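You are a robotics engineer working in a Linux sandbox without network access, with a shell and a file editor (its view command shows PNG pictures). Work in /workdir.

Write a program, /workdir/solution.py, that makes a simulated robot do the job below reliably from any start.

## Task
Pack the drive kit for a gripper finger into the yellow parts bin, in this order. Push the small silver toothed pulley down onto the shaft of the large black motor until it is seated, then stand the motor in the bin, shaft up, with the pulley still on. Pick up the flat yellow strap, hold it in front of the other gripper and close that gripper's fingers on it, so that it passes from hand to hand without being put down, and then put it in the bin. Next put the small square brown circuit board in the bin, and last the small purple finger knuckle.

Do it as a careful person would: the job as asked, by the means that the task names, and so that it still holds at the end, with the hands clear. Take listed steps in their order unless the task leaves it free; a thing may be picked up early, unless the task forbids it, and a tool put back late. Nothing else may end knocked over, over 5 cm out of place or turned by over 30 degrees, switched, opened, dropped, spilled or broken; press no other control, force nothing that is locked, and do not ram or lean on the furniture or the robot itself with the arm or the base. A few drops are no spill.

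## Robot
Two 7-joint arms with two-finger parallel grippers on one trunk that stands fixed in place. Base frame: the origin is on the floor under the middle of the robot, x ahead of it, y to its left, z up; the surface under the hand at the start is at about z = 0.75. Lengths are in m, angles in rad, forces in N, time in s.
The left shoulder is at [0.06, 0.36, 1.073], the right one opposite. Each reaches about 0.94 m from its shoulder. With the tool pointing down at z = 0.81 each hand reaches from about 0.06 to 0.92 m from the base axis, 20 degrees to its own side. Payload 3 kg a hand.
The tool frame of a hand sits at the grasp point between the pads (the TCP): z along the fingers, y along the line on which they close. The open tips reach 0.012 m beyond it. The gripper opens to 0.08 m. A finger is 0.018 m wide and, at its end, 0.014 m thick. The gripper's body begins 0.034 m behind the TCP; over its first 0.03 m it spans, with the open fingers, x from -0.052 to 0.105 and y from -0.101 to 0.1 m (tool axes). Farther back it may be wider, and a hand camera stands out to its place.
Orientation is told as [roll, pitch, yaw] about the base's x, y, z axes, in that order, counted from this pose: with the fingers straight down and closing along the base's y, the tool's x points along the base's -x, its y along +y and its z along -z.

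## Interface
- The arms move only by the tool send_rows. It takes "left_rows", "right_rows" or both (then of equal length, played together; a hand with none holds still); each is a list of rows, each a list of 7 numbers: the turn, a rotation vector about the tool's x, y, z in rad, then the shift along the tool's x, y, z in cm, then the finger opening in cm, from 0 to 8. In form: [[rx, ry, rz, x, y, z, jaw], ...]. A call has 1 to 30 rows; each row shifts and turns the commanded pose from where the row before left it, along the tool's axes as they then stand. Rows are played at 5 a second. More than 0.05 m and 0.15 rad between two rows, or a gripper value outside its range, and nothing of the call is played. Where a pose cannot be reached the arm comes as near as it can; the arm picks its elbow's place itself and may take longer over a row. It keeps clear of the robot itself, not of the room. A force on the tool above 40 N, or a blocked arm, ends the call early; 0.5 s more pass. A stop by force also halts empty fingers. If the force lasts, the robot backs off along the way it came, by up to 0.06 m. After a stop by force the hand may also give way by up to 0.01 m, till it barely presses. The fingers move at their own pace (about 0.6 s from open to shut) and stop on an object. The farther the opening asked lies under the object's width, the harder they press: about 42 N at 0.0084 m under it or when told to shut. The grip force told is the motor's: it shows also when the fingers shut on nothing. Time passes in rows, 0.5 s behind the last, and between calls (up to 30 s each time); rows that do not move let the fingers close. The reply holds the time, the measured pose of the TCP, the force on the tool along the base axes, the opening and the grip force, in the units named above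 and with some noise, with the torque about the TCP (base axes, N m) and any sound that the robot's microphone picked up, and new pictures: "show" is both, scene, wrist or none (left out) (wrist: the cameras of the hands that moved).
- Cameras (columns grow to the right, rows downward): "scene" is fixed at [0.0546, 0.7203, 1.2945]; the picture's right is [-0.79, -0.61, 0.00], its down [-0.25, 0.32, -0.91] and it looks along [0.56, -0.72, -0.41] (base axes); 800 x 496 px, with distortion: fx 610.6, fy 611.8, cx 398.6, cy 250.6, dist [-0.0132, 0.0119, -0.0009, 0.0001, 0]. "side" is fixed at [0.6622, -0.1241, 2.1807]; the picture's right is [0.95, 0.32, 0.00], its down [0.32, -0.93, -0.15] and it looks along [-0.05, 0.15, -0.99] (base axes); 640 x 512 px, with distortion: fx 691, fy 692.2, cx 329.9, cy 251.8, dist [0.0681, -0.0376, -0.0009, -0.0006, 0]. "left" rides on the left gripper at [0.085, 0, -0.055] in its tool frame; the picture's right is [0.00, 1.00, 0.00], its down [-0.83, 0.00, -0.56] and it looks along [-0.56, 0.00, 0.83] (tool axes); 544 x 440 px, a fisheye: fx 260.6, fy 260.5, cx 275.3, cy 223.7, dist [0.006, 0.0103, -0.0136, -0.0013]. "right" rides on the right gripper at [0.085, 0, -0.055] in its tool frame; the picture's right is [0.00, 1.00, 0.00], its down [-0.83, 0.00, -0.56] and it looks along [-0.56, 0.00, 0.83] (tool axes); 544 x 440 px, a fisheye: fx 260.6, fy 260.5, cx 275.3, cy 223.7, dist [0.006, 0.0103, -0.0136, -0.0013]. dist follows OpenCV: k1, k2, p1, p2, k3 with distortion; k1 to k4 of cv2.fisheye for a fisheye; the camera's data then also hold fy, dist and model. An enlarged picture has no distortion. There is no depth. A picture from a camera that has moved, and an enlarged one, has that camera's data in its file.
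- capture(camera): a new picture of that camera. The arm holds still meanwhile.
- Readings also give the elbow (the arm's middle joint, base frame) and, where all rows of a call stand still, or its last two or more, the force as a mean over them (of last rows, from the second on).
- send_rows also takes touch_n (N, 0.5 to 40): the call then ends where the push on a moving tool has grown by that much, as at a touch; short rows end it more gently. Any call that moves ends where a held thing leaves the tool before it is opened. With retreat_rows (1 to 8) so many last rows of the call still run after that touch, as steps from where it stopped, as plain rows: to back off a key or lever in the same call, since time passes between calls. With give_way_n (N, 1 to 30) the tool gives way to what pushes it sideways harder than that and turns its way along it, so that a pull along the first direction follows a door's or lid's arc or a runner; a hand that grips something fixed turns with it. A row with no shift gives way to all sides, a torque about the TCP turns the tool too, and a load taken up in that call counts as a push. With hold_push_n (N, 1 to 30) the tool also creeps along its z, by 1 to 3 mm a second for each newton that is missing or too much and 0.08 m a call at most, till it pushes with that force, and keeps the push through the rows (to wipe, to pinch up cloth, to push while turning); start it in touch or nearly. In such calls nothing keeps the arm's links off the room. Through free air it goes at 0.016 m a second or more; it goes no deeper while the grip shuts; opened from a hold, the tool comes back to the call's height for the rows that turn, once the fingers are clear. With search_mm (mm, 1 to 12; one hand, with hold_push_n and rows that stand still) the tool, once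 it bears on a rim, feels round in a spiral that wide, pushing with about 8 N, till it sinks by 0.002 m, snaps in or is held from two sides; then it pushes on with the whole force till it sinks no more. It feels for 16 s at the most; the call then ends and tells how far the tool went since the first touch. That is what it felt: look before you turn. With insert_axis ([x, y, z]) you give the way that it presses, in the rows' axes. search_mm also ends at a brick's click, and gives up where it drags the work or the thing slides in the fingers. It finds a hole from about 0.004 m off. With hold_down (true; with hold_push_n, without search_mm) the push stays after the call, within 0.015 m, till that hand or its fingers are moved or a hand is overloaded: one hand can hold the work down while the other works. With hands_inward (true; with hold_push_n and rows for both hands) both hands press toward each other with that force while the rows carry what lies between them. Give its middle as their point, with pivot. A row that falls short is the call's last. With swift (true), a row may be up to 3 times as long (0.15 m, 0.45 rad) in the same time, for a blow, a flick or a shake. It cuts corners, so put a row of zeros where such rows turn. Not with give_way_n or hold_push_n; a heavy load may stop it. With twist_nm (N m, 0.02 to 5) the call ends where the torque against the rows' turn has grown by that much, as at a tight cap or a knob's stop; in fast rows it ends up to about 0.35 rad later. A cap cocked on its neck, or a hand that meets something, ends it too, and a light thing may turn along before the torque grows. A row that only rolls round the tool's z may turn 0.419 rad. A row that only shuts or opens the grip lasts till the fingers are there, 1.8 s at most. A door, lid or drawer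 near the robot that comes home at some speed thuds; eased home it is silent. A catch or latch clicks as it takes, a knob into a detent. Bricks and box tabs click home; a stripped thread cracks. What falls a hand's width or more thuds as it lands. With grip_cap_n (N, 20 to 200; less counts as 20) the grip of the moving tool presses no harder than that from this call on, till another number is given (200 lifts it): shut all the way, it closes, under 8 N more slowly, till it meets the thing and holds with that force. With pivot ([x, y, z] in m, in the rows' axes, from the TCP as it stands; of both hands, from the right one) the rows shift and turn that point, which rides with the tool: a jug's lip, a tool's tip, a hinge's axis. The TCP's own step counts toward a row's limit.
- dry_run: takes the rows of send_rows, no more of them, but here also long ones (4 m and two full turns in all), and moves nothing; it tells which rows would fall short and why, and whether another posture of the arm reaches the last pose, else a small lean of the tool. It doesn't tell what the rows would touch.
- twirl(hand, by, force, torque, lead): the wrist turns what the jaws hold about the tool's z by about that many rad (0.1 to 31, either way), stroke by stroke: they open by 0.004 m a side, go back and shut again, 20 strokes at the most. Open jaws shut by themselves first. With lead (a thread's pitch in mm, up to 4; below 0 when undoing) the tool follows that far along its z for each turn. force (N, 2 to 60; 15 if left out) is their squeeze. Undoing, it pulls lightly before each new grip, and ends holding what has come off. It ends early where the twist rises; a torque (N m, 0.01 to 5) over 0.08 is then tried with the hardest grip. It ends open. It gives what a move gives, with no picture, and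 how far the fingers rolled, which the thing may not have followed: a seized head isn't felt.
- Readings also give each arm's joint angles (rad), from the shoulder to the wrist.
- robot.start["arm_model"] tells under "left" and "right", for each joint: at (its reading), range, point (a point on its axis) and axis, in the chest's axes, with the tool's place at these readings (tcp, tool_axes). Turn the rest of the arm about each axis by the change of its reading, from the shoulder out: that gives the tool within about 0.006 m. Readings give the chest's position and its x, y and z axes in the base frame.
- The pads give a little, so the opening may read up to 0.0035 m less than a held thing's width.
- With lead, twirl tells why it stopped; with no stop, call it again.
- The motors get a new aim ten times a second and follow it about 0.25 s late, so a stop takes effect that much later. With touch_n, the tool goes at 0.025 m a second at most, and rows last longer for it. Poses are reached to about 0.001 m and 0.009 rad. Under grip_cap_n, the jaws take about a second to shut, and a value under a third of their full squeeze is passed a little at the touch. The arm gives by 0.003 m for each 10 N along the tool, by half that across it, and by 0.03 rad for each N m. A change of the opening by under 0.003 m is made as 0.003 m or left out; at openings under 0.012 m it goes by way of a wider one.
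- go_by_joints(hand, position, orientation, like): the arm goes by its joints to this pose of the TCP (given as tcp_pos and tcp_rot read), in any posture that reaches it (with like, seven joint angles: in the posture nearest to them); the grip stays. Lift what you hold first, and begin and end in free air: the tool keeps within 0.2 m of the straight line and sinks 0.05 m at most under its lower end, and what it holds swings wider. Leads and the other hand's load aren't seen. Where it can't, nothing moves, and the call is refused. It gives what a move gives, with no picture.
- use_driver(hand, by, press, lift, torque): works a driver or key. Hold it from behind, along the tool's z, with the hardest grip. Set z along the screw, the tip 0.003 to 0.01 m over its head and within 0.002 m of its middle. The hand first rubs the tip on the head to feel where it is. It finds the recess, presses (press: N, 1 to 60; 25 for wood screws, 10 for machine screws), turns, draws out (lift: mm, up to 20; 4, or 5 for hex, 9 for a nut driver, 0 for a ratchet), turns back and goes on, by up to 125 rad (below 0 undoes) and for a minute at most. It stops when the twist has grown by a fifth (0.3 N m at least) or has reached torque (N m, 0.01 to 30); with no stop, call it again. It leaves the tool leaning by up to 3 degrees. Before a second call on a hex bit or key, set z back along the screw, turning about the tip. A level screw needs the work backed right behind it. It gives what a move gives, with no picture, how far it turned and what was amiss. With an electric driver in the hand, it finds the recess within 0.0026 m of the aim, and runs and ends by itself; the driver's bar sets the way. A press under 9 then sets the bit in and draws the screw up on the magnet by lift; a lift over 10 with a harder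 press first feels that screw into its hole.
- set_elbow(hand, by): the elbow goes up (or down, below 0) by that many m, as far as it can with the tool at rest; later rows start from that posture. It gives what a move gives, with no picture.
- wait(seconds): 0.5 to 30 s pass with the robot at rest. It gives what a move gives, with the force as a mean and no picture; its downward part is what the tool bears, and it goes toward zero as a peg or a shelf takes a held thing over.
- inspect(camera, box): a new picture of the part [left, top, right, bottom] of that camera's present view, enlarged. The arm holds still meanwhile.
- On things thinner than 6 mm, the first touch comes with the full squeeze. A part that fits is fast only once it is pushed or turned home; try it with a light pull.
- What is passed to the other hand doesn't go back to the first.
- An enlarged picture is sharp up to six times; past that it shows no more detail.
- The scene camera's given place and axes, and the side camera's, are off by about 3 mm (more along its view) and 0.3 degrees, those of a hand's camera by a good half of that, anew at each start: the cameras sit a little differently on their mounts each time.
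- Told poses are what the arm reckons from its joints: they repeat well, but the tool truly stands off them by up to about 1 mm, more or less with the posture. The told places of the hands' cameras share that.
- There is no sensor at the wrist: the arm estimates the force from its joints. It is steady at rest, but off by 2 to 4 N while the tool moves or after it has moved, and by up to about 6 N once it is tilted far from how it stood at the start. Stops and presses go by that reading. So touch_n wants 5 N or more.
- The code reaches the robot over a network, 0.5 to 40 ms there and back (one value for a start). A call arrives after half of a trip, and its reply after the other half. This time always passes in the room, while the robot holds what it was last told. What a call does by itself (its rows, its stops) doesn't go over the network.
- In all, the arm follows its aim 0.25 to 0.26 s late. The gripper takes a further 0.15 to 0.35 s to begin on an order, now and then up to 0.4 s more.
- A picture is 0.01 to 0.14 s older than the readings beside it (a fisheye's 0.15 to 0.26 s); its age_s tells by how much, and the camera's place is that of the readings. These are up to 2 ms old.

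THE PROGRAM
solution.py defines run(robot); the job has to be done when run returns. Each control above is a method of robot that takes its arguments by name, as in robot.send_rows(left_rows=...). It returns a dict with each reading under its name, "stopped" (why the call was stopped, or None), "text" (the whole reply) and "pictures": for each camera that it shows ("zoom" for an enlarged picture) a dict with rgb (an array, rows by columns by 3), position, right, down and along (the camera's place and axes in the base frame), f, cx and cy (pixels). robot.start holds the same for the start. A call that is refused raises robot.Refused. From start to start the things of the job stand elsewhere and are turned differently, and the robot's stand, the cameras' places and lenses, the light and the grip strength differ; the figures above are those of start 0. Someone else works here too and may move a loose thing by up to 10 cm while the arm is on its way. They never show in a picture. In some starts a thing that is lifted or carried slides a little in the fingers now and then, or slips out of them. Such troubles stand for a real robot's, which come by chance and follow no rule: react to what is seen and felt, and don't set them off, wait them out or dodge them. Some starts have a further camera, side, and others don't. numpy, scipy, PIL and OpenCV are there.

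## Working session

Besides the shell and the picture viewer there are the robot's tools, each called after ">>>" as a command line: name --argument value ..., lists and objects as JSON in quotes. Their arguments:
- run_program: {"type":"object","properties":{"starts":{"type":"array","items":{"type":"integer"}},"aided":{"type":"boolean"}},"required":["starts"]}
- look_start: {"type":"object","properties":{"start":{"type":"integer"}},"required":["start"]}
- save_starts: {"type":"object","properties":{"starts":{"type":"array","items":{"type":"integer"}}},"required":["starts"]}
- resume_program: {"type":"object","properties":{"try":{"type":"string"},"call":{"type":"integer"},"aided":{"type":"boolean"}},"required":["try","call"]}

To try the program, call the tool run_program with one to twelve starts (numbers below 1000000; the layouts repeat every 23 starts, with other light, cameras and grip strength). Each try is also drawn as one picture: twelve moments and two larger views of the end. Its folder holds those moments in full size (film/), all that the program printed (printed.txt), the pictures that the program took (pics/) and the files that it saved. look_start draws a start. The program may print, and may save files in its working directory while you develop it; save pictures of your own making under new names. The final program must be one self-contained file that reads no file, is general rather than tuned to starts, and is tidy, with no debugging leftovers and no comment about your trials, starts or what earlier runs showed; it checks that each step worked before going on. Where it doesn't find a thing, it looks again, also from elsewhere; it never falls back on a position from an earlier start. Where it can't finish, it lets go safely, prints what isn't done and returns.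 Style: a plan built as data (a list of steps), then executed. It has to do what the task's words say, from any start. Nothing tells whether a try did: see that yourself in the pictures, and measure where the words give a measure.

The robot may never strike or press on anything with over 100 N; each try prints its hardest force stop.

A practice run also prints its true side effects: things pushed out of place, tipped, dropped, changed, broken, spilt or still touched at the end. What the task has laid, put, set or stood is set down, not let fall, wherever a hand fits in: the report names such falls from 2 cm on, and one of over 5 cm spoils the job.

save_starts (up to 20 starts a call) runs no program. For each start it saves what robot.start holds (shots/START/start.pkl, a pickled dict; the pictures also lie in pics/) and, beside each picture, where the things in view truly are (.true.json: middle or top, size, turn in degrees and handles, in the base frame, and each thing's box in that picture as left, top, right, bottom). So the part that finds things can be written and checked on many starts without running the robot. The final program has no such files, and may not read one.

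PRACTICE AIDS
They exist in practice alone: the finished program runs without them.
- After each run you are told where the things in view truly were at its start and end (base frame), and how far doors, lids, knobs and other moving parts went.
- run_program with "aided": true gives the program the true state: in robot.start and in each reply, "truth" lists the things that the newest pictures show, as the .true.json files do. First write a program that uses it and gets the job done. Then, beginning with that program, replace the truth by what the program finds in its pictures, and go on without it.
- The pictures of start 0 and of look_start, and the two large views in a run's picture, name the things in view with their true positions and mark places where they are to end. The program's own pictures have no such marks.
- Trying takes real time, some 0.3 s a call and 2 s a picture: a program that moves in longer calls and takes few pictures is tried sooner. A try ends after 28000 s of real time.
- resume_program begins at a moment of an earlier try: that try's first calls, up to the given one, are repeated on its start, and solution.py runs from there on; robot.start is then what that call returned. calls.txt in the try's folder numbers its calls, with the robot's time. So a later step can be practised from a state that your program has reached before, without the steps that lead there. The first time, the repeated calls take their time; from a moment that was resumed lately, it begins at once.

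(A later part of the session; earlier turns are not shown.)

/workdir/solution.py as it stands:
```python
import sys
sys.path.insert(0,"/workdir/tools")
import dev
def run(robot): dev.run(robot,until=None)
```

```bash
cd /workdir && ls && cat build.sh && wc -l src/*.py tools/*.py && cat src/a_base.py
```

```text
__pycache__
build.sh
pics
prog.py
runs
shots
solution.py
src
start0
tools
v
#!/bin/sh
# usage: build.sh dev|final [until]
cd /workdir; cat src/a_base.py src/b_view.py src/c_room.py src/d_job.py > prog.py
case $1 in
 final) cp prog.py solution.py;;
 dev) printf 'import sys\nsys.path.insert(0,"/workdir/tools")\nimport dev\ndef run(robot): dev.run(robot,until=%s)\n' ${2:-None} > solution.py;;
esac
   303 src/a_base.py
   307 src/b_view.py
   299 src/c_room.py
   457 src/d_job.py
    17 tools/a1.py
    15 tools/a2.py
    23 tools/a3.py
    19 tools/a4.py
    29 tools/c1.py
    38 tools/c2.py
    80 tools/dev.py
    25 tools/e1.py
    75 tools/explib.py
    11 tools/f1.py
    19 tools/f10.py
    13 tools/f11.py
    25 tools/f12.py
    36 tools/f13.py
    28 tools/f14.py
    28 tools/f2.py
    14 tools/f3.py
    10 tools/f4.py
    20 tools/f5.py
    17 tools/f6.py
    16 tools/f7.py
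    41 tools/f8.py
    15 tools/f9.py
    44 tools/fit.py
    13 tools/fit2.py
    11 tools/fl.py
    19 tools/g1.py
    20 tools/g2.py
    20 tools/g3.py
    16 tools/ld.py
    86 tools/mock.py
    16 tools/mont.py
    11 tools/mv.py
    17 tools/p1.py
    13 tools/p2.py
    10 tools/show.py
    14 tools/sl.py
    22 tools/summ.py
    35 tools/t1.py
    21 tools/t2.py
    18 tools/t3.py
    18 tools/t4.py
    12 tools/tr.py
  2416 total
"""Pack the drive kit for a gripper finger into the yellow parts bin.

The hand cameras first survey the bench, which gives a map of the obstacles and
the places of the parts. The steps of PLAN then run one after another. Each
looks again just before it acts, checks its result and is repeated if need be.

Frames are 4 x 4 matrices. A thing's own frame lies in the middle of its foot,
with z up and x along its length. Units are m, rad and N.
"""
import copy
import itertools

import cv2
import numpy as np
from scipy import ndimage, optimize
from scipy.spatial.transform import Rotation

PLAN = [
    ("survey the bench", "survey", ()),
    ("seat the pulley on the motor's shaft", "seat_pulley", ()),
    ("stand the motor in the bin", "pack", ("motor",)),
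    ("pass the strap from hand to hand", "hand_over", ("strap",)),
    ("put the strap in the bin", "pack", ("strap",)),
    ("put the circuit board in the bin", "pack", ("board",)),
    ("put the knuckle in the bin", "pack", ("knuckle",)),
]
ATTEMPTS = 8

TABLE = 0.75
SIZE = {
    "bin": (0.147, 0.232, 0.125),
    "motor": (0.057, 0.057, 0.051),
    "pulley": (0.0177, 0.0177, 0.016),
    "strap": (0.094, 0.018, 0.004),
    "board": (0.034, 0.040, 0.004),
    "knuckle": (0.032, 0.014, 0.012),
}
BIN_FLOOR = 0.004
BIN_FRONT = 0.072      # height of the low wall, at the bin's -y end
PLATE_TOP = 0.0492     # the motor's grey face
BOSS_RADIUS = 0.0134   # the bright disc round the motor's shaft
BOSS_TOP = 0.0507
SEAT = 0.052           # height of the pulley's foot when it is home
SHAFT_TOP = 0.0672

# The room that each thing takes, as boxes (low corner, high corner).
BOXES = {name: [((-x / 2, -y / 2, 0), (x / 2, y / 2, z))] for name, (x, y, z) in SIZE.items()}
BOXES["motor"].append(((-0.009, -0.009, 0), (0.009, 0.009, SHAFT_TOP)))
BOXES["bin"] = [
    ((-0.075, -0.117, 0), (-0.070, 0.117, 0.125)),
    ((0.070, -0.117, 0), (0.075, 0.117, 0.125)),
    ((-0.075, 0.112, 0), (0.075, 0.117, 0.125)),
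    ((-0.075, 0.102, 0.108), (0.075, 0.117, 0.125)),
    ((-0.075, -0.117, 0), (0.075, -0.111, BIN_FRONT)),
    ((-0.075, -0.117, 0), (-0.061, -0.111, 0.125)),
    ((0.061, -0.117, 0), (0.075, -0.111, 0.125)),
]

FINGERTIP = 0.012  # how far the tips reach beyond the TCP
OPEN = 0.08
GIVE = 0.0003      # how far the arm gives to each newton along the tool
HOVER = 0.10       # height over a grasp from which the hand looks and descends
LOW = 0.04         # height at which a thing is shifted about on the bench
FIRM = 0.0055      # least depth between the pads for carrying a thing high
DETOUR = 2.5       # cost of shifting a thing on the bench before it is taken for good
ROOMY = 0.025      # clearance wanted in free travel
TIGHT = 0.005      # least clearance accepted close to things

# Survey poses (x, |y|, z, yaw, pitch; in degrees), mirrored for the two hands.
SURVEY = [(0.36, 0.20, 1.28, 0, 0), (0.45, 0.60, 1.28, 0, 0), (0.64, 0.42, 1.28, 45, 0), (0.78, 0.40, 1.28, 170, 20),
          (0.76, 0.17, 1.28, 180, 20), (0.66, 0.18, 1.26, 100, 0), (0.50, 0.20, 1.30, 90, 0), (0.56, 0.17, 1.22, 0, 0)]
ELSEWHERE = (-0.03, 0.05, 0, -20, 0)  # added to them in every second survey
PARK = (0.34, 0.46, 1.12)
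MEETING = (0.48, 0, 1.02)             # where a thing passes from hand to hand


class Trouble(Exception):
    """A step did not go as it should and has to be taken up again."""


# ---------------------------------------------------------------- geometry

FINGERS_DOWN = np.diag([-1.0, 1.0, -1.0, 1.0])


def frame(x=0.0, y=0.0, z=0.0, yaw=0.0, pitch=0.0, roll=0.0):
    result = np.eye(4)
    result[:3, :3] = Rotation.from_euler("xyz", (roll, pitch, yaw)).as_matrix()
    result[:3, 3] = x, y, z
    return result


def tool(*place, **turn):
    """A tool frame. At yaw 0 its camera is on the -x side; pitch raises the camera."""
    return frame(*place, **turn) @ FINGERS_DOWN


def raised(pose, height):
    return frame(z=height) @ pose


def inverse(pose):
    return np.linalg.inv(pose)


def about(point, motion):
    """A motion that turns about this point instead of the origin."""
    return frame(*point) @ motion @ inverse(frame(*point))


def alike(pose, other, distance, angle):
    return np.linalg.norm((pose - other)[:3, 3]) < distance and turn_between(pose, other) < angle


def turn_between(pose, other):
    return Rotation.from_matrix(pose[:3, :3].T @ other[:3, :3]).magnitude()


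def carry(pose, points):
    """Points given in a frame, as they lie in that frame's parent."""
    return np.asarray(points) @ pose[:3, :3].T + pose[:3, 3]


def yaw_of(pose):
    return np.arctan2(pose[1, 0], pose[0, 0])


def standing(pose, floor=TABLE):
    """The level frame on the floor under a pose."""
    return frame(*pose[:2, 3], floor, yaw=yaw_of(pose))


def grid(*axes):
    return np.stack(np.meshgrid(*axes, indexing="ij"), -1)


def prism(outline, y_range, spacing=0.008):
    """Points on the surface of a quadrilateral in (x, z) that is drawn out along y."""
    a, b, c, d = np.array(outline, float)
    lengths = np.linalg.norm([b - a, c - d], axis=1).max(), np.linalg.norm(d - a), np.ptp(y_range)
    share = grid(*[np.linspace(0, 1, int(np.ceil(n / spacing)) + 1) for n in lengths]).reshape(-1, 3)
    u, v, w = share[((share == 0) | (share == 1)).any(1)].T[..., None]
    xz = (1 - v) * (a + u * (b - a)) + v * (d + u * (c - d))
    return np.column_stack([xz[:, 0], y_range[0] + w * (y_range[1] - y_range[0]), xz[:, 1]])


def block(low, high, **options):
    outline = [(low[0], low[2]), (high[0], low[2]), (high[0], high[2]), (low[0], high[2])]
    return prism(outline, (low[1], high[1]), **options)


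def box_distance(points, low, high):
    outside = np.maximum(np.subtract(low, points), np.subtract(points, high))
    return np.linalg.norm(np.maximum(outside, 0), axis=-1)


SURFACE = {name: np.vstack([block(*box) for box in boxes]) for name, boxes in BOXES.items()}

GRIPPER = np.vstack([
    prism([(-0.020, -0.034), (0.020, -0.034), (0.032, -0.100), (-0.032, -0.100)], (-0.104, 0.104)),  # body
    block((-0.054, -0.018, -0.095), (-0.025, 0.018, -0.047)),                                        # its box
    prism([(0.099, -0.048), (0.114, -0.070), (0.092, -0.085), (0.076, -0.063)], (-0.014, 0.014)),    # camera
    prism([(0.028, -0.093), (0.088, -0.068), (0.088, -0.079), (0.028, -0.104)], (-0.005, 0.005)),    # its stalk
    block((-0.014, -0.104, -0.127), (0.014, 0.104, -0.100)),                                         # connector
    block((-0.044, -0.092, -0.155), (0.044, 0.092, -0.108)),                                         # flange
    block((-0.042, -0.042, -0.260), (0.042, 0.042, -0.160)),                                         # last joint
])


def hand_points(opening, load=None):
    """The surface of a hand in its tool frame, with the load (name, frame) that it holds."""
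    finger = np.vstack([block((-0.009, 0, -0.010), (0.009, 0.014, FINGERTIP)),
                        block((-0.0105, 0, -0.034), (0.0105, 0.026, -0.015))]) + (0, opening / 2, 0)
    held = [carry(load[1], SURFACE[load[0]])] if load else []
    return np.vstack([GRIPPER, finger, finger * (1, -1, 1), *held])


def grip_depth(load):
    """How far a load reaches in between the pads."""
    name, held = load
    points = carry(held, block(*BOXES[name][0], spacing=0.001))
    return FINGERTIP - points[abs(points[:, 0]) < 0.009, 2].min(initial=FINGERTIP)


# ---------------------------------------------------------------- the arms

class Arm:
    """One arm: its last readings, what it holds, and a model of its joints."""

    def __init__(self, name, start):
        model = start["arm_model"][name]
        chest = np.eye(4)
        chest[:3, :3], chest[:3, 3] = np.transpose(start["chest axes"]), start["chest position"]
        self.name = name
        self.side = 1 if name == "left" else -1
        self.zero, self.range = np.array(model["at"]), np.array(model["range"])
        self.points = carry(chest, model["point"])
        self.axes = np.array(model["axis"]) @ chest[:3, :3].T
        self.axes /= np.linalg.norm(self.axes, axis=1, keepdims=True)
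        self.note(start)
        self.zero_pose = self.pose
        self.jaw = OPEN
        self.load = None
        self.tint, self.mount = None, np.zeros(3)

    def note(self, reply):
        """Take over the readings that a reply holds for this arm."""
        if f"{self.name}_tcp_pos" in reply:
            self.pose = tool(*reply[f"{self.name}_tcp_pos"], *reply[f"{self.name}_tcp_rot"][::-1])
            self.joints = np.array(reply[f"{self.name}_joint angles"])
            self.width = reply[f"{self.name}_grip_width"]
            self.force = np.array(reply[f"{self.name}_force"])

    def surface(self):
        return hand_points(max(self.jaw, self.width), self.load)

    def azimuth(self, position):
        return np.arctan2(position[..., 1] - self.points[0, 1], position[..., 0] - self.points[0, 0])

    def coordinates(self, poses):
        """Poses as (x, y, z, tilt about x, tilt about y, spin), the spin within the wrist's range."""
        turn = (poses @ FINGERS_DOWN)[..., :3, :3]
        axis = np.cross((0, 0, 1), turn[..., 2])
        angle = np.arccos(np.clip(turn[..., 2, 2], -1, 1))
        tilt = axis / np.sinc(angle / np.pi)[..., None]
        rest = Rotation.from_rotvec(-tilt).as_matrix() @ turn
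        middle = self.azimuth(poses[..., :3, 3]) + self.side * self.range[6].mean()
        spin = middle + (np.arctan2(rest[..., 1, 0], rest[..., 0, 0]) - middle + np.pi) % (2 * np.pi) - np.pi
        return np.concatenate([poses[..., :3, 3], tilt[..., :2], spin[..., None]], -1)

    def path(self, stops, stride=0.035):
        """The poses, a row apart, that lead through these coordinates, resting a row at each."""
        steps, last = [], self.coordinates(self.pose)
        for stop in stops:
            way = stop - last
            count = max(np.linalg.norm(way[:3]) / stride, (np.linalg.norm(way[3:5]) + abs(way[5])) / 0.12)
            if count > 0.01:
                steps += [*np.linspace(last, stop, int(np.ceil(count)) + 1)[1:], stop]
            last = stop
        steps = np.array(steps or [last])
        poses = np.tile(np.eye(4), (len(steps), 1, 1))
        tilt = Rotation.from_rotvec(np.pad(steps[:, 3:5], ((0, 0), (0, 1))))
        poses[:, :3, :3] = (tilt * Rotation.from_rotvec(np.outer(steps[:, 5], (0, 0, 1)))).as_matrix()
        poses[:, :3, 3] = steps[:, :3]
        return poses @ FINGERS_DOWN

    def forward(self, joints):
        """For rows of joint angles: a point on each joint's axis, the axes, and the tool frame."""
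        motion = np.tile(np.eye(4), (len(joints), 1, 1))
        points, axes = [], []
        for point, axis, angle in zip(self.points, self.axes, (joints - self.zero).T):
            points.append(motion[:, :3, :3] @ point + motion[:, :3, 3])
            axes.append(motion[:, :3, :3] @ axis)
            cross = np.cross(np.eye(3), axis)
            step = np.tile(np.eye(4), (len(joints), 1, 1))
            step[:, :3, :3] += np.sin(angle)[:, None, None] * cross + (1 - np.cos(angle))[:, None, None] * cross @ cross
            step[:, :3, 3] = point - step[:, :3, :3] @ point
            motion = motion @ step
        return np.stack(points, 1), np.stack(axes, 1), motion @ self.zero_pose

    def solve(self, joints, goals, rounds):
        """Move rows of joint angles toward their goals; also tells which have arrived."""
        for remaining in range(rounds, -1, -1):
            points, axes, poses = self.forward(joints)
            turn = Rotation.from_matrix(goals[:, :3, :3] @ poses[:, :3, :3].transpose(0, 2, 1)).as_rotvec()
            error = np.hstack([goals[:, :3, 3] - poses[:, :3, 3], 0.3 * turn])
            if not remaining:
                return joints, np.linalg.norm(error, axis=1) < 0.002
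            effect = np.concatenate([np.cross(axes, poses[:, None, :3, 3] - points), 0.3 * axes], 2)
            step = (effect @ np.linalg.solve(effect.transpose(0, 2, 1) @ effect + 1e-4 * np.eye(6), error[..., None]))[..., 0]
            step /= np.maximum(1, np.abs(step).max(1, keepdims=True) / 0.4)
            joints = np.clip(joints + step, self.range[:, 0] + 0.05, self.range[:, 1] - 0.05)

    def postures(self, goals):
        """Elbow-up joint angles for these poses, and their strain: 0 if easy, infinite if out of reach."""
        goals = np.array(goals)
        place = self.coordinates(goals)
        joints = np.tile((0, 0.3, 0, 1.9, 0, 0.9, 0.0), (len(goals), 1))
        joints[:, 0] = -self.side * self.azimuth(place)
        joints[:, 6] = joints[:, 0] + self.side * place[:, 5]
        joints, arrived = self.solve(joints, goals, 12)
        slack = np.minimum(joints - self.range[:, 0], self.range[:, 1] - joints).min(1)
        strain = np.maximum(0, 1 - slack / 0.5) + np.maximum(0, 1.1 - joints[:, 3]) * 2
        return joints, np.where(arrived & (slack > 0.12) & (joints[:, 3] > 0.6), strain, np.inf)

    def track(self, path):
        """The joint angles along a path from where the arm is, or None if it cannot follow."""
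        joints, result = self.joints[None], []
        for pose in path:
            joints, arrived = self.solve(joints, pose[None], 3)
            if not arrived[0]:
                return None
            result.append(joints[0])
        return np.array(result)

    def forearm(self, joints):
        """Middles of balls, 0.06 m in radius, that cover the forearm and the wrist."""
        points, axes, _ = self.forward(joints)
        elbow, wrist, across = points[:, 3], points[:, 5], axes[:, 5]
        line = [wrist + share * (elbow - wrist) for share in (0, 0.15, 0.3, 0.5, 0.7)]
        return np.stack(line + [p + s * 0.035 * across for p in line[:3] for s in (-1, 1)], 1)
```

```bash
cd /workdir && cat src/b_view.py
```

```text
# ---------------------------------------------------------------- pictures

FINGER_ROW = 285  # in a hand camera's whole picture, the fingers hide what is below this row


def ramp(value, zero, one):
    return np.clip((value - zero) / (one - zero), 0, 1)


class View:
    """A hand camera's picture, whole or enlarged, with its colours taken relative to the bench's."""

    def __init__(self, picture, tint=None, correction=(0, 0, 0)):
        self.position = np.add(picture["position"], correction)
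        self.axes = np.array([picture["right"], picture["down"], picture["along"]])
        self.f = picture["f"]
        self.scale = np.array([picture["f"], picture.get("fy", picture["f"])])
        self.centre = np.array([picture["cx"], picture["cy"]])
        self.fisheye = picture["dist"] if picture.get("model") == "fisheye" else None
        self.size = np.array(picture["rgb"].shape[1::-1])
        self.limit = self.size - 1 if self.fisheye is None else np.array([self.size[0] - 1, FINGER_ROW])
        red, green, blue = np.log(cv2.GaussianBlur(picture["rgb"].astype(np.float32), (0, 0), 0.7) + 4).transpose(2, 0, 1)
        if tint is None:
            pixels = self.project(grid(np.arange(0.45, 0.85, 0.01), np.arange(-0.4, 0.4, 0.01), [TABLE]))
            u, v = pixels[self.shows(pixels)].astype(int).T
            tint = np.median((red - green)[v, u]), np.median((blue - green)[v, u])
        self.tint = tint
        self.known = {}
        self.red, self.blue = red - green - tint[0], blue - green - tint[1]
        bench = (abs(self.red) < 0.05) & (abs(self.blue) < 0.12)
        self.light = green - np.median(green[bench] if bench.mean() > 0.05 else green)

    def project(self, points):
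        x, y, z = np.moveaxis((points - self.position) @ self.axes.T, -1, 0)
        if self.fisheye is None:
            spread = 1 / np.maximum(z, 1e-4)
        else:
            radius = np.maximum(np.hypot(x, y), 1e-9)
            angle = np.arctan2(radius, z)
            spread = np.polyval([*self.fisheye[::-1], 1], np.minimum(angle, 1.3) ** 2) * angle / radius
        return self.centre + self.scale * np.stack([x * spread, y * spread], -1)

    def shows(self, pixels):
        """Whether these pixels lie in the picture, clear of the fingers."""
        return ((pixels >= 0) & (pixels <= self.limit)).all(-1)

    def read(self, image, points):
        """The values of an image of this view where it shows these points; 0 outside it."""
        return sample(image, self.project(points))

    def looks(self, kind):
        """How much each pixel has this kind of look, from 0 to 1 (but for "bright" and "dark")."""
            self.known[kind] = LOOKS[kind](self.red, self.blue, self.light).astype(np.float32)
        return self.known[kind]


LOOKS = {
    "bench": lambda red, blue, light: ramp(abs(red), 0.11, 0.05) * ramp(abs(blue), 0.32, 0.18) * ramp(light, -0.9, -0.6),
    "shaded bench": lambda red, blue, light: ramp(abs(red), 0.15, 0.07) * ramp(abs(blue), 0.45, 0.25) * ramp(light, -1.3, -0.9),
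    "yellow": lambda red, blue, light: ramp(blue, -0.15, -0.5) * ramp(abs(red), 0.25, 0.15) * ramp(light, -1.7, -1.2),
    "brown": lambda red, blue, light: ramp(red, 0.035, 0.095) * ramp(blue, 0.25, 0.1) * ramp(blue, -0.6, -0.4),
    "purple": lambda red, blue, light: ramp(blue, 0.1, 0.45) * ramp(red + 0.2 * blue, -0.1, 0.0),
    "grey": lambda red, blue, light: ramp(red, -0.05, -0.19) * ramp(blue, -0.05, 0.1),
    "silver": lambda red, blue, light: ramp(red, -0.05, -0.19) * ramp(blue, -0.05, 0.1) * ramp(light, -1.0, -0.6),
    "bright": lambda red, blue, light: light / 0.6,
    "dark": lambda red, blue, light: -light / 0.6,
}


def sample(image, pixels):
    """An image's values at these pixels; 0 outside it."""
    return ndimage.map_coordinates(image, np.moveaxis(pixels[..., ::-1], -1, 0), order=1)


def bench_extent(views):
    """The near and far corners (x, y) of the bench's top."""
    spots = grid(np.arange(0.1, 1.4, 0.01), np.arange(-1.2, 1.2, 0.01), [TABLE])[:, :, 0]
    votes = sum(view.read(view.looks("bench"), spots) for view in views) > len(views) / 4
    labels, _ = ndimage.label(ndimage.binary_opening(votes, np.ones((5, 5))))
    top = spots[labels == np.bincount(labels[labels > 0]).argmax()][:, :2]
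    return top.min(0) + 0.01, top.max(0) - 0.01


# ---------------------------------------------------------------- finding things

def circle(radius, z, x=0.0):
    angles = np.arange(32) * np.pi / 16
    return np.column_stack([x + radius * np.cos(angles), radius * np.sin(angles), np.full(32, z)])


def corners(name):
    x, y, z = SIZE[name]
    return grid((-x / 2, x / 2), (-y / 2, y / 2), (0, z)).reshape(-1, 3)


MOTOR_PLATE = np.array([(sx * a, sy * b, PLATE_TOP) for sx in (-1, 1) for sy in (-1, 1)
                        for a, b in ((0.0277, 0.0195), (0.0195, 0.0277))])
PULLEY_TOP, PULLEY_BORE = circle(0.0087, 0.016), circle(0.004, 0.016)
STRAP = np.vstack([circle(0.004, z, x) + (0, y, 0) for x in (-0.043, 0.043) for y in (-0.005, 0.005) for z in (0, 0.004)])
KNUCKLE = np.vstack([circle(0.007, z, x) for x in (-0.009, 0.009) for z in (0, 0.012)])

# The outlines by which a thing is measured on the bench: points whose hull shows in a picture, and the look inside it.
OUTLINES = {
    "bin": [(corners("bin"), "yellow")],
    "motor": [(MOTOR_PLATE, "grey"), (circle(BOSS_RADIUS, BOSS_TOP), "bright")],
    "pulley": [(PULLEY_TOP, "silver"), (PULLEY_BORE, "dark")],
    "strap": [(STRAP, "yellow")],
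    "board": [(corners("board"), "brown")],
    "knuckle": [(KNUCKLE, "purple")],
}
# The edges by which it is measured between the fingers, whatever lies behind it.
EDGES = {
    "pulley": [PULLEY_TOP, PULLEY_BORE, np.vstack([PULLEY_TOP, circle(0.0087, 0)])],
    "strap": [STRAP, STRAP, *[circle(0.0023, 0.004, x) for x in (-0.039, -0.0234, 0.0234, 0.039)]],
    "board": [np.maximum(corners("board"), (-1, -1, 0.0022))],
    "knuckle": [KNUCKLE, *[circle(0.0036, 0.012, x) for x in (-0.009, 0.009)]],
}
SYMMETRY = {"bin": 2, "motor": 4, "pulley": 36, "strap": 2, "board": 2, "knuckle": 2}


def spot(name, views, low, high, floor=TABLE):
    """Candidates for a thing between two corners (x, y), best first, as (score, frame).

    The views are laid over each other as seen from straight above, at the height of the thing's
    top; a candidate is where its shape has its colour within and bare bench round about.
    """
    points, kind = OUTLINES[name][0]
    cell = 0.004 if name == "bin" else 0.002
    height = BIN_FRONT - 0.01 if name == "bin" else points[:, 2].max()
    spots = grid(np.arange(low[0], high[0], cell), np.arange(low[1], high[1], cell), [floor + height])[:, :, 0]
    pixels = [view.project(spots) for view in views]
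    count = np.maximum(sum(view.shows(px) for view, px in zip(views, pixels)), min(3, len(views)))
    own, around = [(sum(sample(view.looks(look), px) * view.shows(px) for view, px in zip(views, pixels)) / count)
                   .astype(np.float32) for look in (kind, "shaded bench")]
    if name == "bin":
        own = ramp(own, 0.65, 0.9)  # its tall walls overlap only where it truly stands
    half = int(np.linalg.norm(points[:, :2], axis=1).max() / cell) + 9
    yaws = np.arange(0, 2 * np.pi / SYMMETRY[name] - 1e-6, np.pi / 18)
    scores = []
    for yaw in yaws:
        shape = np.zeros((2 * half + 1, 2 * half + 1), np.uint8)
        hull = cv2.convexHull((carry(frame(yaw=yaw), points)[:, 1::-1] / cell + half).round().astype(np.int32))
        outside = ndimage.distance_transform_edt(cv2.fillConvexPoly(shape, hull, 1) == 0)
        ring = (outside > 2) & (outside < 7)
        inner, ring_own, ring_bare = [cv2.filter2D(image, -1, mask / np.float32(mask.sum()), borderType=cv2.BORDER_CONSTANT)
                                      for image, mask in ((own, shape), (own, ring), (around, ring))]
        scores.append((inner - ring_own) * (0.3 + 0.7 * ring_bare))
    best = np.max(scores, 0)
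    peaks = np.argwhere((best == ndimage.maximum_filter(best, half)) & (best > 0.08))
    found = [(best[i, j], frame(*spots[i, j, :2], floor, yaws[np.argmax(np.array(scores)[:, i, j])])) for i, j in peaks]
    return sorted(found, key=lambda candidate: -candidate[0])[:4]


def contrast(view, points, kind, band):
    """How clearly a view shows the hull of these points as an edge, judged over a band that wide.

    The inside should have this kind of look; without a kind, any change of colour counts.
    """
    hull = cv2.convexHull(view.project(points).astype(np.float32))[:, 0].astype(float)
    sides = np.roll(hull, -1, 0) - hull
    lengths = np.linalg.norm(sides, axis=1) + 1e-9
    along = (np.arange(96) + 0.5) / 96 * lengths.sum()
    side = np.searchsorted(np.cumsum(lengths), along)
    direction = sides[side] / lengths[side, None]
    edge = hull[side] + direction * (along - (np.cumsum(lengths) - lengths)[side])[:, None]
    reach = max(1.5, band * view.f / np.linalg.norm(points.mean(0) - view.position))
    outward = direction[:, ::-1] * (1, -1) * reach * np.array([0.2, 0.6, 1.0])[:, None, None]
    images = [view.looks(kind)] if kind else [view.light, view.red, view.blue]
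    steps = np.array([(sample(image, edge - outward) - sample(image, edge + outward)).mean(0) for image in images])
    step = steps[0] if kind else np.tanh(np.linalg.norm(steps.T * (2, 4, 3), axis=1))
    shown = view.shows(edge - outward[-1]) & view.shows(edge + outward[-1])
    return np.clip(step, -1, 1) * shown, shown


def match(name, views, pose, band):
    """How well the views show the thing's outlines at this pose, from 0 to 1."""
    parts = [contrast(view, carry(pose, points), kind, band) for view in views for points, kind in OUTLINES[name]]
    steps, shown = np.sum(parts, (0, 2))
    return steps / max(shown, 48 * len(OUTLINES[name]))


def climb(score, starts, bands):
    """The lengths that make score(lengths, band) highest, as (score, lengths).

    They are sought from the best few starts, and from the coarse bands to the fine.
    """
    results = []
    for best in sorted(np.array(starts, float), key=lambda start: score(start, bands[0]))[-3:]:
        for band in bands:
            result = optimize.minimize(lambda lengths: -score(lengths, band), best, method="Nelder-Mead",
                                       options={"initial_simplex": best + band * np.eye(len(best) + 1, len(best), -1),
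                                                "xatol": band / 20, "fatol": 1e-3})
            best = result.x
        results.append((-result.fun, best))
    return max(results, key=lambda result: result[0])


def nudged(name, pose, lengths):
    """A standing thing's frame, shifted by two lengths and turned till its end has gone the third."""
    return pose @ frame(*lengths[:2], yaw=2 * lengths[2] / max(SIZE[name][:2]))


def refine(name, views, guess, bands):
    """Shift and turn a standing thing till its outlines fit. Gives (match, frame)."""
    fit, best = climb(lambda lengths, band: match(name, views, nudged(name, guess, lengths), band), [(0, 0, 0)], bands)
    return fit, nudged(name, guess, best)


def refine_held(view, pose, load):
    """A load's frame in the tool's, as the hand's own camera shows it. Gives (match, frame)."""
    name, held = load
    lever = max(0.02, SIZE[name][0] / 2)

    def slid(lengths):
        return about((0, 0, 0.008), frame(*lengths[:3], *lengths[3:] / lever)) @ held

    def score(lengths, band):
        edges = [contrast(view, carry(pose @ slid(lengths), points), None, band)[0].mean() for points in EDGES[name]]
        return np.mean(edges) - 2000 * np.square(lengths[[0, 1, 3]]).sum()

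    swings = int(0.17 * lever / 0.0015)
    starts = grid((-0.002, 0, 0.002), [0], np.arange(-2, 5) * 0.0015, [0], np.arange(-swings, swings + 1) * 0.0015)
    fit, best = climb(score, starts.reshape(-1, 5), (0.0016, 0.0008, 0.0004))
    return fit, slid(best)


# The outline that a finger's dark pad shows to the hand's camera, with the jaws wide open.
PAD = np.array([(6.6, 40, 11.4), (6.6, 50.4, 11.1), (6.6, 50.9, -2.9), (-10.8, 49.6, -4.1), (-10.8, 41.4, -3.5),
                (-6.6, 40.6, -6.2), (-6.6, 40.2, 11.2)]) / 1000


def mount_error(view, pose):
    """How far a camera truly sits from its told place, in the tool's axes, judged by the open fingers."""
    view = copy.copy(view)
    view.limit = view.size - 1
    return climb(lambda error, band: sum(contrast(view, carry(pose, pad - error), "dark", band)[0].mean()
                                         for pad in (PAD, PAD * (1, -1, 1))), [(0, 0, 0)], (0.003, 0.001))[1]


def face_bin(views, pose):
    """Turn a bin's frame so that -y is its open end, where the views see past the low wall."""
    gap = grid(np.linspace(-0.045, 0.045, 7), [-0.114], np.linspace(BIN_FRONT + 0.02, 0.115, 3)).reshape(-1, 3)

    def openness(candidate):
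        pixels = [view.project(carry(candidate, gap)) for view in views]
        return sum((view.shows(px) * (1 - sample(view.looks("yellow"), px))).sum() for view, px in zip(views, pixels))

    return max(pose, pose @ frame(yaw=np.pi), key=openness)


def find(name, views):
    """The frame of a thing on the bench as the survey's views show it, or None."""
    found = []
    for score, guess in spot(name, views, (0.3, -0.6), (0.95, 0.62)):
        fit, pose = refine(name, views, guess, (0.008, 0.003) if name == "bin" else (0.003,))
        found.append((score + fit, face_bin(views, pose) if name == "bin" else pose))
    score, pose = max(found, key=lambda candidate: candidate[0], default=(0, None))
    return pose if score > 0.5 else None


def bin_stays(view, pose):
    """Whether the yellow in a view still has the outline that the bin would have at this pose."""
    ground = carry(pose, grid(*[np.arange(-0.36, 0.36, 0.005)] * 2, [0.0])).reshape(-1, 3)
    ground = ground[view.shows(view.project(ground))]
    yellow, bench = [view.read(view.looks(kind), ground) for kind in ("yellow", "bench")]
    solids = np.array([*BOXES["bin"], ((-0.074, -0.117, 0), (0.074, 0.117, BIN_FRONT))])

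    def misfit(lengths):
        local = inverse(nudged("bin", pose, lengths))
        eye = carry(local, view.position)
        spans = np.sort((solids - eye)[..., None] / (carry(local, ground) - eye).T, 1)
        hidden = (spans[:, 0].max(1) < spans[:, 1].min(1)).any(0)
        return np.where(hidden, bench, yellow).sum() / max(yellow.sum(), 1)

    if misfit((0, 0, 0)) < 0.085:
        return True
    fit, best = climb(lambda lengths, _: -misfit(lengths), [(0, 0, 0)], (0.015,))
    return fit > -0.25 and np.linalg.norm(best) < 0.01


def shows_pulley_on(view, motor):
    """Whether a close view shows the pulley's top round the end of the motor's shaft."""
    def score(shift, band):
        return contrast(view, carry(motor @ frame(*shift, SEAT), PULLEY_TOP), None, band)[0].mean()

    fit, shift = climb(score, [(0, 0)], (0.001, 0.0005))
    return fit > 0.42 and np.linalg.norm(shift) < 0.0025


def shows_strap_at(view, pose):
    """Whether a close view shows the strap, which is darker than the bin's floor, at about this pose."""
    def score(lengths, band):
        return np.tanh(6 * contrast(view, carry(nudged("strap", pose, lengths), STRAP), "dark", band)[0]).mean()

    starts = grid(np.linspace(-0.015, 0.015, 5), np.linspace(-0.021, 0.021, 15), np.linspace(-0.012, 0.012, 7))
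    return climb(score, starts.reshape(-1, 3), (0.003, 0.0015))[0] > 0.6


def shows_colour_in(view, pose, name):
    """Whether a good share of a thing's colour shows on the floor of the bin at this pose."""
    cell = 0.002
    floor = carry(pose, grid(np.arange(-0.068, 0.069, cell), np.arange(-0.108, 0.109, cell), [2 * BIN_FLOOR]))
    area = (view.read(view.looks(OUTLINES[name][0][1]), floor) * view.shows(view.project(floor))).sum() * cell ** 2
    return area > 0.25 * SIZE[name][0] * SIZE[name][1]
```

```bash
cd /workdir && cat src/c_room.py
```

```text
# ---------------------------------------------------------------- the room

class Room:
    """Where the known things are, and how far it is to everything else on the bench."""

    CELL = 0.008
    CORNER = np.array([0.25, -0.85, TABLE + CELL / 2])
    CELLS = (100, 205, 58)

    def __init__(self):
        self.things = {}
        self.gap = np.ones(self.CELLS, np.float32)

    def place(self, name, pose):
        """Note where a thing is, or with None that this is not known. What is in the bin goes with it."""
        if name == "bin" and name in self.things:
            if pose is not None:
                for packed in [other for other in self.things if other != name and self.in_bin(other)]:
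                    self.things[packed] = pose @ inverse(self.things[name]) @ self.things[packed]
                self.things[name] = pose
        elif pose is None:
            self.things.pop(name, None)
        else:
            self.things[name] = pose

    def in_bin(self, name):
        if name not in self.things or "bin" not in self.things:
            return False
        x, y, _ = np.abs(carry(inverse(self.things["bin"]), self.things[name][:3, 3]))
        return x < SIZE["bin"][0] / 2 and y < SIZE["bin"][1] / 2

    def map_obstacles(self, views):
        """Carve away all space through which bare bench is seen; what remains is in the way."""
        points = (np.indices(self.CELLS).reshape(3, -1).T * self.CELL + self.CORNER).astype(np.float32)
        rim = TABLE + SIZE["bin"][2] + self.CELL
        for view in views:
            bench = view.looks("bench") > 0.5
            depth = np.where(points[:, 2] > rim,
                             view.read(ndimage.distance_transform_edt(bench | (view.looks("yellow") > 0.5)), points),
                             view.read(ndimage.distance_transform_edt(bench), points))
            reach = 0.5 * self.CELL * view.f / np.linalg.norm(points - view.position, axis=1)
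            points = points[depth <= np.maximum(reach, 1.5)]

        for name, pose in self.things.items():
            x, y, _ = SIZE[name]
            top = SIZE[name][2] + min(x, y, 0.04)
            distance = box_distance(carry(inverse(pose), points), (-x / 2, -y / 2, 0), (x / 2, y / 2, top))
            points = points[distance > (0.018 if name in ("bin", "motor") else 0.008)]

        # What is left is real if it hides bench from several views, and stands on it or hides it from many.
        near, far = bench_extent(views)
        witnesses = np.zeros(self.CELLS, int)
        cells = tuple(((points - self.CORNER) / self.CELL).round().astype(int).T)
        for view in views:
            offset = points - view.position
            behind = view.position[:2] + offset[:, :2] * (TABLE - view.position[2]) / np.minimum(offset[:, 2:], -1e-3)
            witnesses[cells] += ((behind > near) & (behind < far)).all(1) & view.shows(view.project(points))
        sure = witnesses >= 7
        sure[:, :, 0] = witnesses[:, :, 0] >= 3
        solid = ndimage.binary_propagation(sure, np.ones((3, 3, 3)), witnesses >= 3)
        self.gap = (ndimage.distance_transform_edt(~solid) - 0.5).astype(np.float32) * self.CELL

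    def distance(self, points, ignore=()):
        """How far each of these points is from the nearest obstacle, the table aside."""
        flat = points.reshape(-1, 3)
        result = ndimage.map_coordinates(self.gap, ((flat - self.CORNER) / self.CELL).T, order=1, mode="nearest")
        for name, pose in self.things.items():
            if name not in ignore:
                close = np.linalg.norm(flat - pose[:3, 3], axis=1) < np.linalg.norm(SIZE[name]) + 0.06
                local = carry(inverse(pose), flat[close])
                nearest = np.min([box_distance(local, *box) for box in BOXES[name]], 0)
                result[close] = np.minimum(result[close], nearest)
        return result.reshape(points.shape[:-1])

    def clearance(self, poses, surface, ignore=()):
        """The clearance of a hand's surface at each of these poses."""
        return self.distance(np.array([carry(pose, surface) for pose in poses]), ignore).min(1)

    def arm_clearance(self, arm, joints):
        return self.distance(arm.forearm(joints)).min(1) - 0.06

    def route(self, arm, goal):
        """A short path to the goal that keeps clear of everything."""
        start, end = arm.coordinates(arm.pose), arm.coordinates(goal)
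        surface = arm.surface()[::3]
        detours = [(x, y) for x in (0.42, 0.52, 0.62) for y in np.linspace(start[1], end[1], 3)]
        detours += [(x + dx, y + dy) for x, y in (start[:2], end[:2])
                    for dx, dy in ((-0.12, 0), (-0.09, 0.09), (-0.09, -0.09), (0, 0.12), (0, -0.12))]
        options = [[end]]
        for height in max(start[2], end[2]) + np.array([0, 0.04, 0.08, 0.14, 0.22, 0.30]):
            up, over = np.r_[start[:2], height, start[3:]], np.r_[end[:2], height, end[3:]]
            options.append([up, over, end])
            for spot in detours:
                turn = [np.r_[spot, height, start[3:]], np.r_[spot, height, end[3:]]]
                options.append([up, *turn, over, end])
                options.append([np.r_[spot, start[2:]], *turn, np.r_[spot, end[2:]], end])
        options.sort(key=lambda stops: np.linalg.norm(np.diff([start, *stops], axis=0)[:, :3], axis=1).sum()
                     + 0.02 * len(stops))
        at_start, at_end = self.clearance([arm.pose, goal], surface)
        best, best_margin = None, -ROOMY + TIGHT
        for stops in options:
            path = arm.path(stops)
            wanted = np.minimum(at_start + 0.1 * np.linalg.norm(path[:, :3, 3] - start[:3], axis=1),
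                                at_end + 0.1 * np.linalg.norm(path[:, :3, 3] - end[:3], axis=1)) - 0.004
            wanted = np.clip(wanted, min(TIGHT, at_start, at_end), ROOMY)
            clear = self.clearance(path, surface)
            margin = (clear - wanted).min()
            if margin <= best_margin or clear.min() < min(TIGHT, at_start, at_end) - 0.002:
                continue
            joints = arm.track(path)
            if joints is None:
                continue
            links = self.arm_clearance(arm, joints)
            margin = min(margin, links.min() - min(0.01, links[0] - 0.004, links[-1] - 0.004))
            if margin >= 0:
                return path
            if margin > best_margin:
                best, best_margin = path, margin
        if best is None:
            raise Trouble(f"the {arm.name} hand has no clear way")
        return best

    def bin_relief(self, cells, margin):
        """Over these spots of the bin's frame, the height of what lies within the margin."""
        relief = np.full(cells.shape[:-1], BIN_FLOOR)
        for name in ("bin", "motor"):
            if name in self.things:
                place = inverse(self.things["bin"]) @ self.things[name]
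                local = carry(inverse(place), cells)[..., :2]
                for low, high in BOXES[name]:
                    under = box_distance(local, low[:2], high[:2]) < margin
                    relief[under] = np.maximum(relief[under], place[2, 3] + high[2] + 0.001)
        return relief


# ---------------------------------------------------------------- choosing grasps and places

ROCK = np.radians(27)
ROCKING = about((-0.009, 0, FINGERTIP), frame(pitch=ROCK))  # the hand leans over a corner of its fingertips


class Grip:
    """A way to hold a thing: the tool's frame in the thing's, and the width between the pads.

    The height is that of the fingertips over the thing's foot. With a shift, the thing juts out away
    from the camera. A flat thing gives the pads little to hold; a rocked grip turns it deeper in.
    """

    def __init__(self, name, yaw, width, height, shift=0.0, pitch=0.0, cost=0.0, rocked=False):
        self.name, self.width, self.rocked = name, width, rocked
        self.style = (width, height, shift, pitch, rocked)
        self.opening = min(OPEN, width + 0.018)
        self.cost = cost + (1 if name == "motor" else 6) * abs(pitch)
        self.pose = frame(yaw=yaw) @ tool(-shift, 0, height + FINGERTIP * np.cos(pitch) + 0.009 * abs(np.sin(pitch)), pitch=pitch)
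        self.last_pose = self.pose @ ROCKING if rocked else self.pose
        turned = rocked * (ROCK - 0.009 * np.sin(ROCK) / (shift + SIZE[name][0] / 2))
        self.load = name, about((0, 0, FINGERTIP - 0.002), frame(pitch=-turned)) @ inverse(self.pose)
        self.firm = rocked or SIZE[name][2] - height > FIRM


def grips(name):
    """The ways to take a thing off the table."""
    length, width, _ = SIZE[name]
    halves, quarters = (0, np.pi), np.arange(4) * np.pi / 2
    pitches = np.radians([0, 12, -12, 24])
    if name == "pulley":
        return [Grip(name, yaw, width, height, pitch=pitch, cost=cost) for yaw in np.arange(24) * np.pi / 12
                for pitch in pitches[:3] for height, cost in ((0.004, 0), (0.007, 0.5))]
    if name == "motor":
        return [Grip(name, yaw, width, 0.035, shift, pitch, cost) for yaw in quarters
                for pitch in np.radians([0, 8, 16, -15]) for shift, cost in ((0, 0), (0.01, 0.5))]
    if name == "knuckle":
        return [Grip(name, yaw, width, 0.0015, pitch=pitch) for yaw in halves for pitch in pitches]
    if name == "strap":
        sides = [(yaw, width) for yaw in halves]
        rocked, plain = ((0, 0), (0.018, 0.1), (0.034, 0.3)), (0, 0.018, -0.018, 0.034, -0.034)
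    else:
        sides = list(zip(quarters, (width, length) * 2))
        rocked, plain = ((0.011, 0), (0.006, 0.5)), (0, 0.007)
    return ([Grip(name, *side, 0, shift, cost=cost, rocked=True) for side in sides for shift, cost in rocked]
            + [Grip(name, *side, 0, shift, pitch, 1.5 + 10 * abs(shift)) for side in sides for shift in plain for pitch in pitches])


def approach_cost(room, arm, poses, surfaces, ignore, hover=HOVER):
    """What it costs to come straight down to each of these poses; infinite where it cannot be done."""
    joints, cost = arm.postures(poses)
    cost = np.maximum(cost, arm.postures([raised(pose, hover) for pose in poses])[1])
    links = room.arm_clearance(arm, joints)
    for i in np.nonzero(np.isfinite(cost))[0]:
        way = [raised(poses[i], height) for height in np.linspace(0, hover, 6)]
        clear = min(room.clearance(way, surfaces[i], ignore).min(), links[i] + 0.01)
        cost[i] += 2 * max(0, 1 - clear / 0.02) ** 2 + 4 * max(0, 1 - clear / TIGHT) if clear > 0.003 else np.inf
    return cost


def grasp_costs(room, arm, choices):
    """The cost of each of these grips on a thing where it lies."""
    name = choices[0].name
    poses = [room.things[name] @ pose for grip in choices for pose in (grip.pose, grip.last_pose)]
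    surfaces = [hand_points(opening) for grip in choices for opening in (grip.opening, grip.width)]
    return approach_cost(room, arm, poses, surfaces, (name,)).reshape(-1, 2).max(1) + [grip.cost for grip in choices]


def free_spots(room, name):
    """The roomiest frames on the table between the arms for putting a thing down, best first."""
    spots = [frame(x, y, TABLE, yaw=yaw) for x in (0.50, 0.56, 0.62) for y in np.arange(-0.15, 0.16, 0.05)
             for yaw in (0, np.pi / 2)]
    space = room.distance(np.array([spot[:3, 3] + (0, 0, 0.01) for spot in spots]), (name,))
    return [spots[i] for i in np.argsort([0.1 * abs(spot[1, 3]) for spot in spots] - np.minimum(space, 0.14))[:12]]


def shaft_place(room, arm, load):
    """The best tool pose with the pulley seated on the shaft, as (cost, pose)."""
    seat = carry(room.things["motor"], (0, 0, SEAT))
    goals = [frame(*seat, yaw=yaw) @ inverse(load[1]) for yaw in np.arange(24) * np.pi / 12]
    costs = approach_cost(room, arm, goals, [hand_points(0.034)] * len(goals), ("motor", "pulley"), 0.06)
    costs += [0.3 * turn_between(arm.pose, goal) for goal in goals]
    return costs.min(), goals[costs.argmin()]


def bin_lookout(room, arm):
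    """The best pose from which a hand's camera sees all of the bin's floor, as (cost, pose)."""
    stands = [tool(x, y, z, pitch=pitch) for y in (0, -0.04, 0.04)
              for x, z, pitch in ((0.055, 0.19, 0.3), (0.075, 0.20, 0.0), (0.04, 0.20, 0.0))]
    poses = [room.things["bin"] @ frame(yaw=yaw) @ stand for yaw in (0, np.pi) for stand in stands]
    costs = approach_cost(room, arm, poses, [arm.surface()] * len(poses), (), 0.0)
    costs += [turn_between(arm.pose, pose) + 10 * np.linalg.norm((arm.pose - pose)[:3, 3]).round(1) + 0.1 * (i % len(stands))
              for i, pose in enumerate(poses)]
    return costs.min(), poses[costs.argmin()]


def bin_hover(pose):
    """The pose straight above this one from which a hand goes down into the bin."""
    return raised(pose, TABLE + SIZE["bin"][2] + 0.08 - pose[2, 3])


def release_opening(width):
    return min(OPEN, width + 0.012)


def bin_place(room, arm, load, width):
    """The best tool pose for letting go of a load that wide in the bin, as (cost, pose), or (inf, None).

    The hand's width only fits along the bin, with the camera hanging outside a side wall. The motor
    is set down upright, against a side and halfway back, which leaves room for the hand beside it.
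    For the small things the hand leans, so as to bring them as near to the floor as it can.
    """
    name, held = load
    hand = hand_points(release_opening(width))
    hand = hand[hand[:, 2] > -0.135]
    if name == "motor":
        level = inverse(held)
        level[:3, 3] = 0
        leans = [(0.0, frame(yaw=-yaw_of(level @ FINGERS_DOWN)) @ level)]
    else:
        leans = [(pitch + abs(roll), tool(pitch=pitch, roll=roll)) for pitch in np.radians(range(0, 31, 6))
                 for roll in np.radians(range(-15, 16, 5))]
    cells = grid(np.arange(-0.2, 0.2, 0.001), np.arange(-0.22, 0.22, 0.001), [0.0])[:, :, 0]
    beneath = [(inverse(room.things[other]) @ room.things["bin"], BOXES[other][0])
               for other in ("strap", "board") if room.in_bin(other)]
    options = {1: [], -1: []}
    for margin, penalty in ((0.009, 0.0), (0.007, 0.3), (0.005, 1.2)):
        relief = room.bin_relief(cells, margin)

        def lowest(points, places):
            index = ((places[:, None, :2] - cells[0, 0, :2] + points[:, :2]) * 1000 + 0.5).astype(int)
            return (relief[index[..., 0], index[..., 1]] - points[:, 2]).max(1)

        for side, (lean, turn) in itertools.product(options, leans):
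            turn = frame(yaw=np.pi * (side < 0)) @ turn
            body = carry(turn @ held, SURFACE[name])
            resting = BIN_FLOOR - body[:, 2].min()
            places = grid(side * np.arange(-0.06, -0.005, 0.003), np.arange(-0.084, 0.002, 0.004), [0.0]).reshape(-1, 3)
            places = places[lowest(body, places) < resting + 0.001]
            places[:, 2] = np.maximum(lowest(carry(turn, hand), places), resting)
            if name == "motor":
                costs = 10 * (0.06 - abs(places[:, 0]) - places[:, 1]) + 150 * np.maximum(0, -0.018 - places[:, 1])
                costs[places[:, 2] > resting + 0.0005] = np.inf
            else:
                feet = places + body.mean(0) - (0, 0, SIZE[name][2] / 2)
                falls = feet[:, 2] - BIN_FLOOR
                for local, (low, high) in beneath:
                    falls -= high[2] * (box_distance(carry(local, feet)[:, :2], low[:2], high[:2]) == 0)
                costs = np.where(falls < 0.04, 0.5 * lean + 30 * falls + 200 * np.maximum(0, falls - 0.017), np.inf)
            options[side] += [(penalty + cost, place, turn) for cost, place in zip(costs, places) if cost < np.inf]

    options = [option for some in options.values() for option in sorted(some, key=lambda option: option[0])[:400]]
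    if not options:
        return np.inf, None
    poses = [room.things["bin"] @ frame(*place) @ turn for _, place, turn in options]
    costs = [option[0] for option in options] + arm.postures(poses)[1]
    whole = hand_points(release_opening(width), load)
    for i in np.argsort(costs)[:np.isfinite(costs).sum()][:300:2]:
        extra = approach_cost(room, arm, [poses[i]], [whole], tuple(room.things), (bin_hover(poses[i]) - poses[i])[2, 3])[0]
        if np.isfinite(extra):
            return options[i][0] + extra, poses[i]
    return np.inf, None
```

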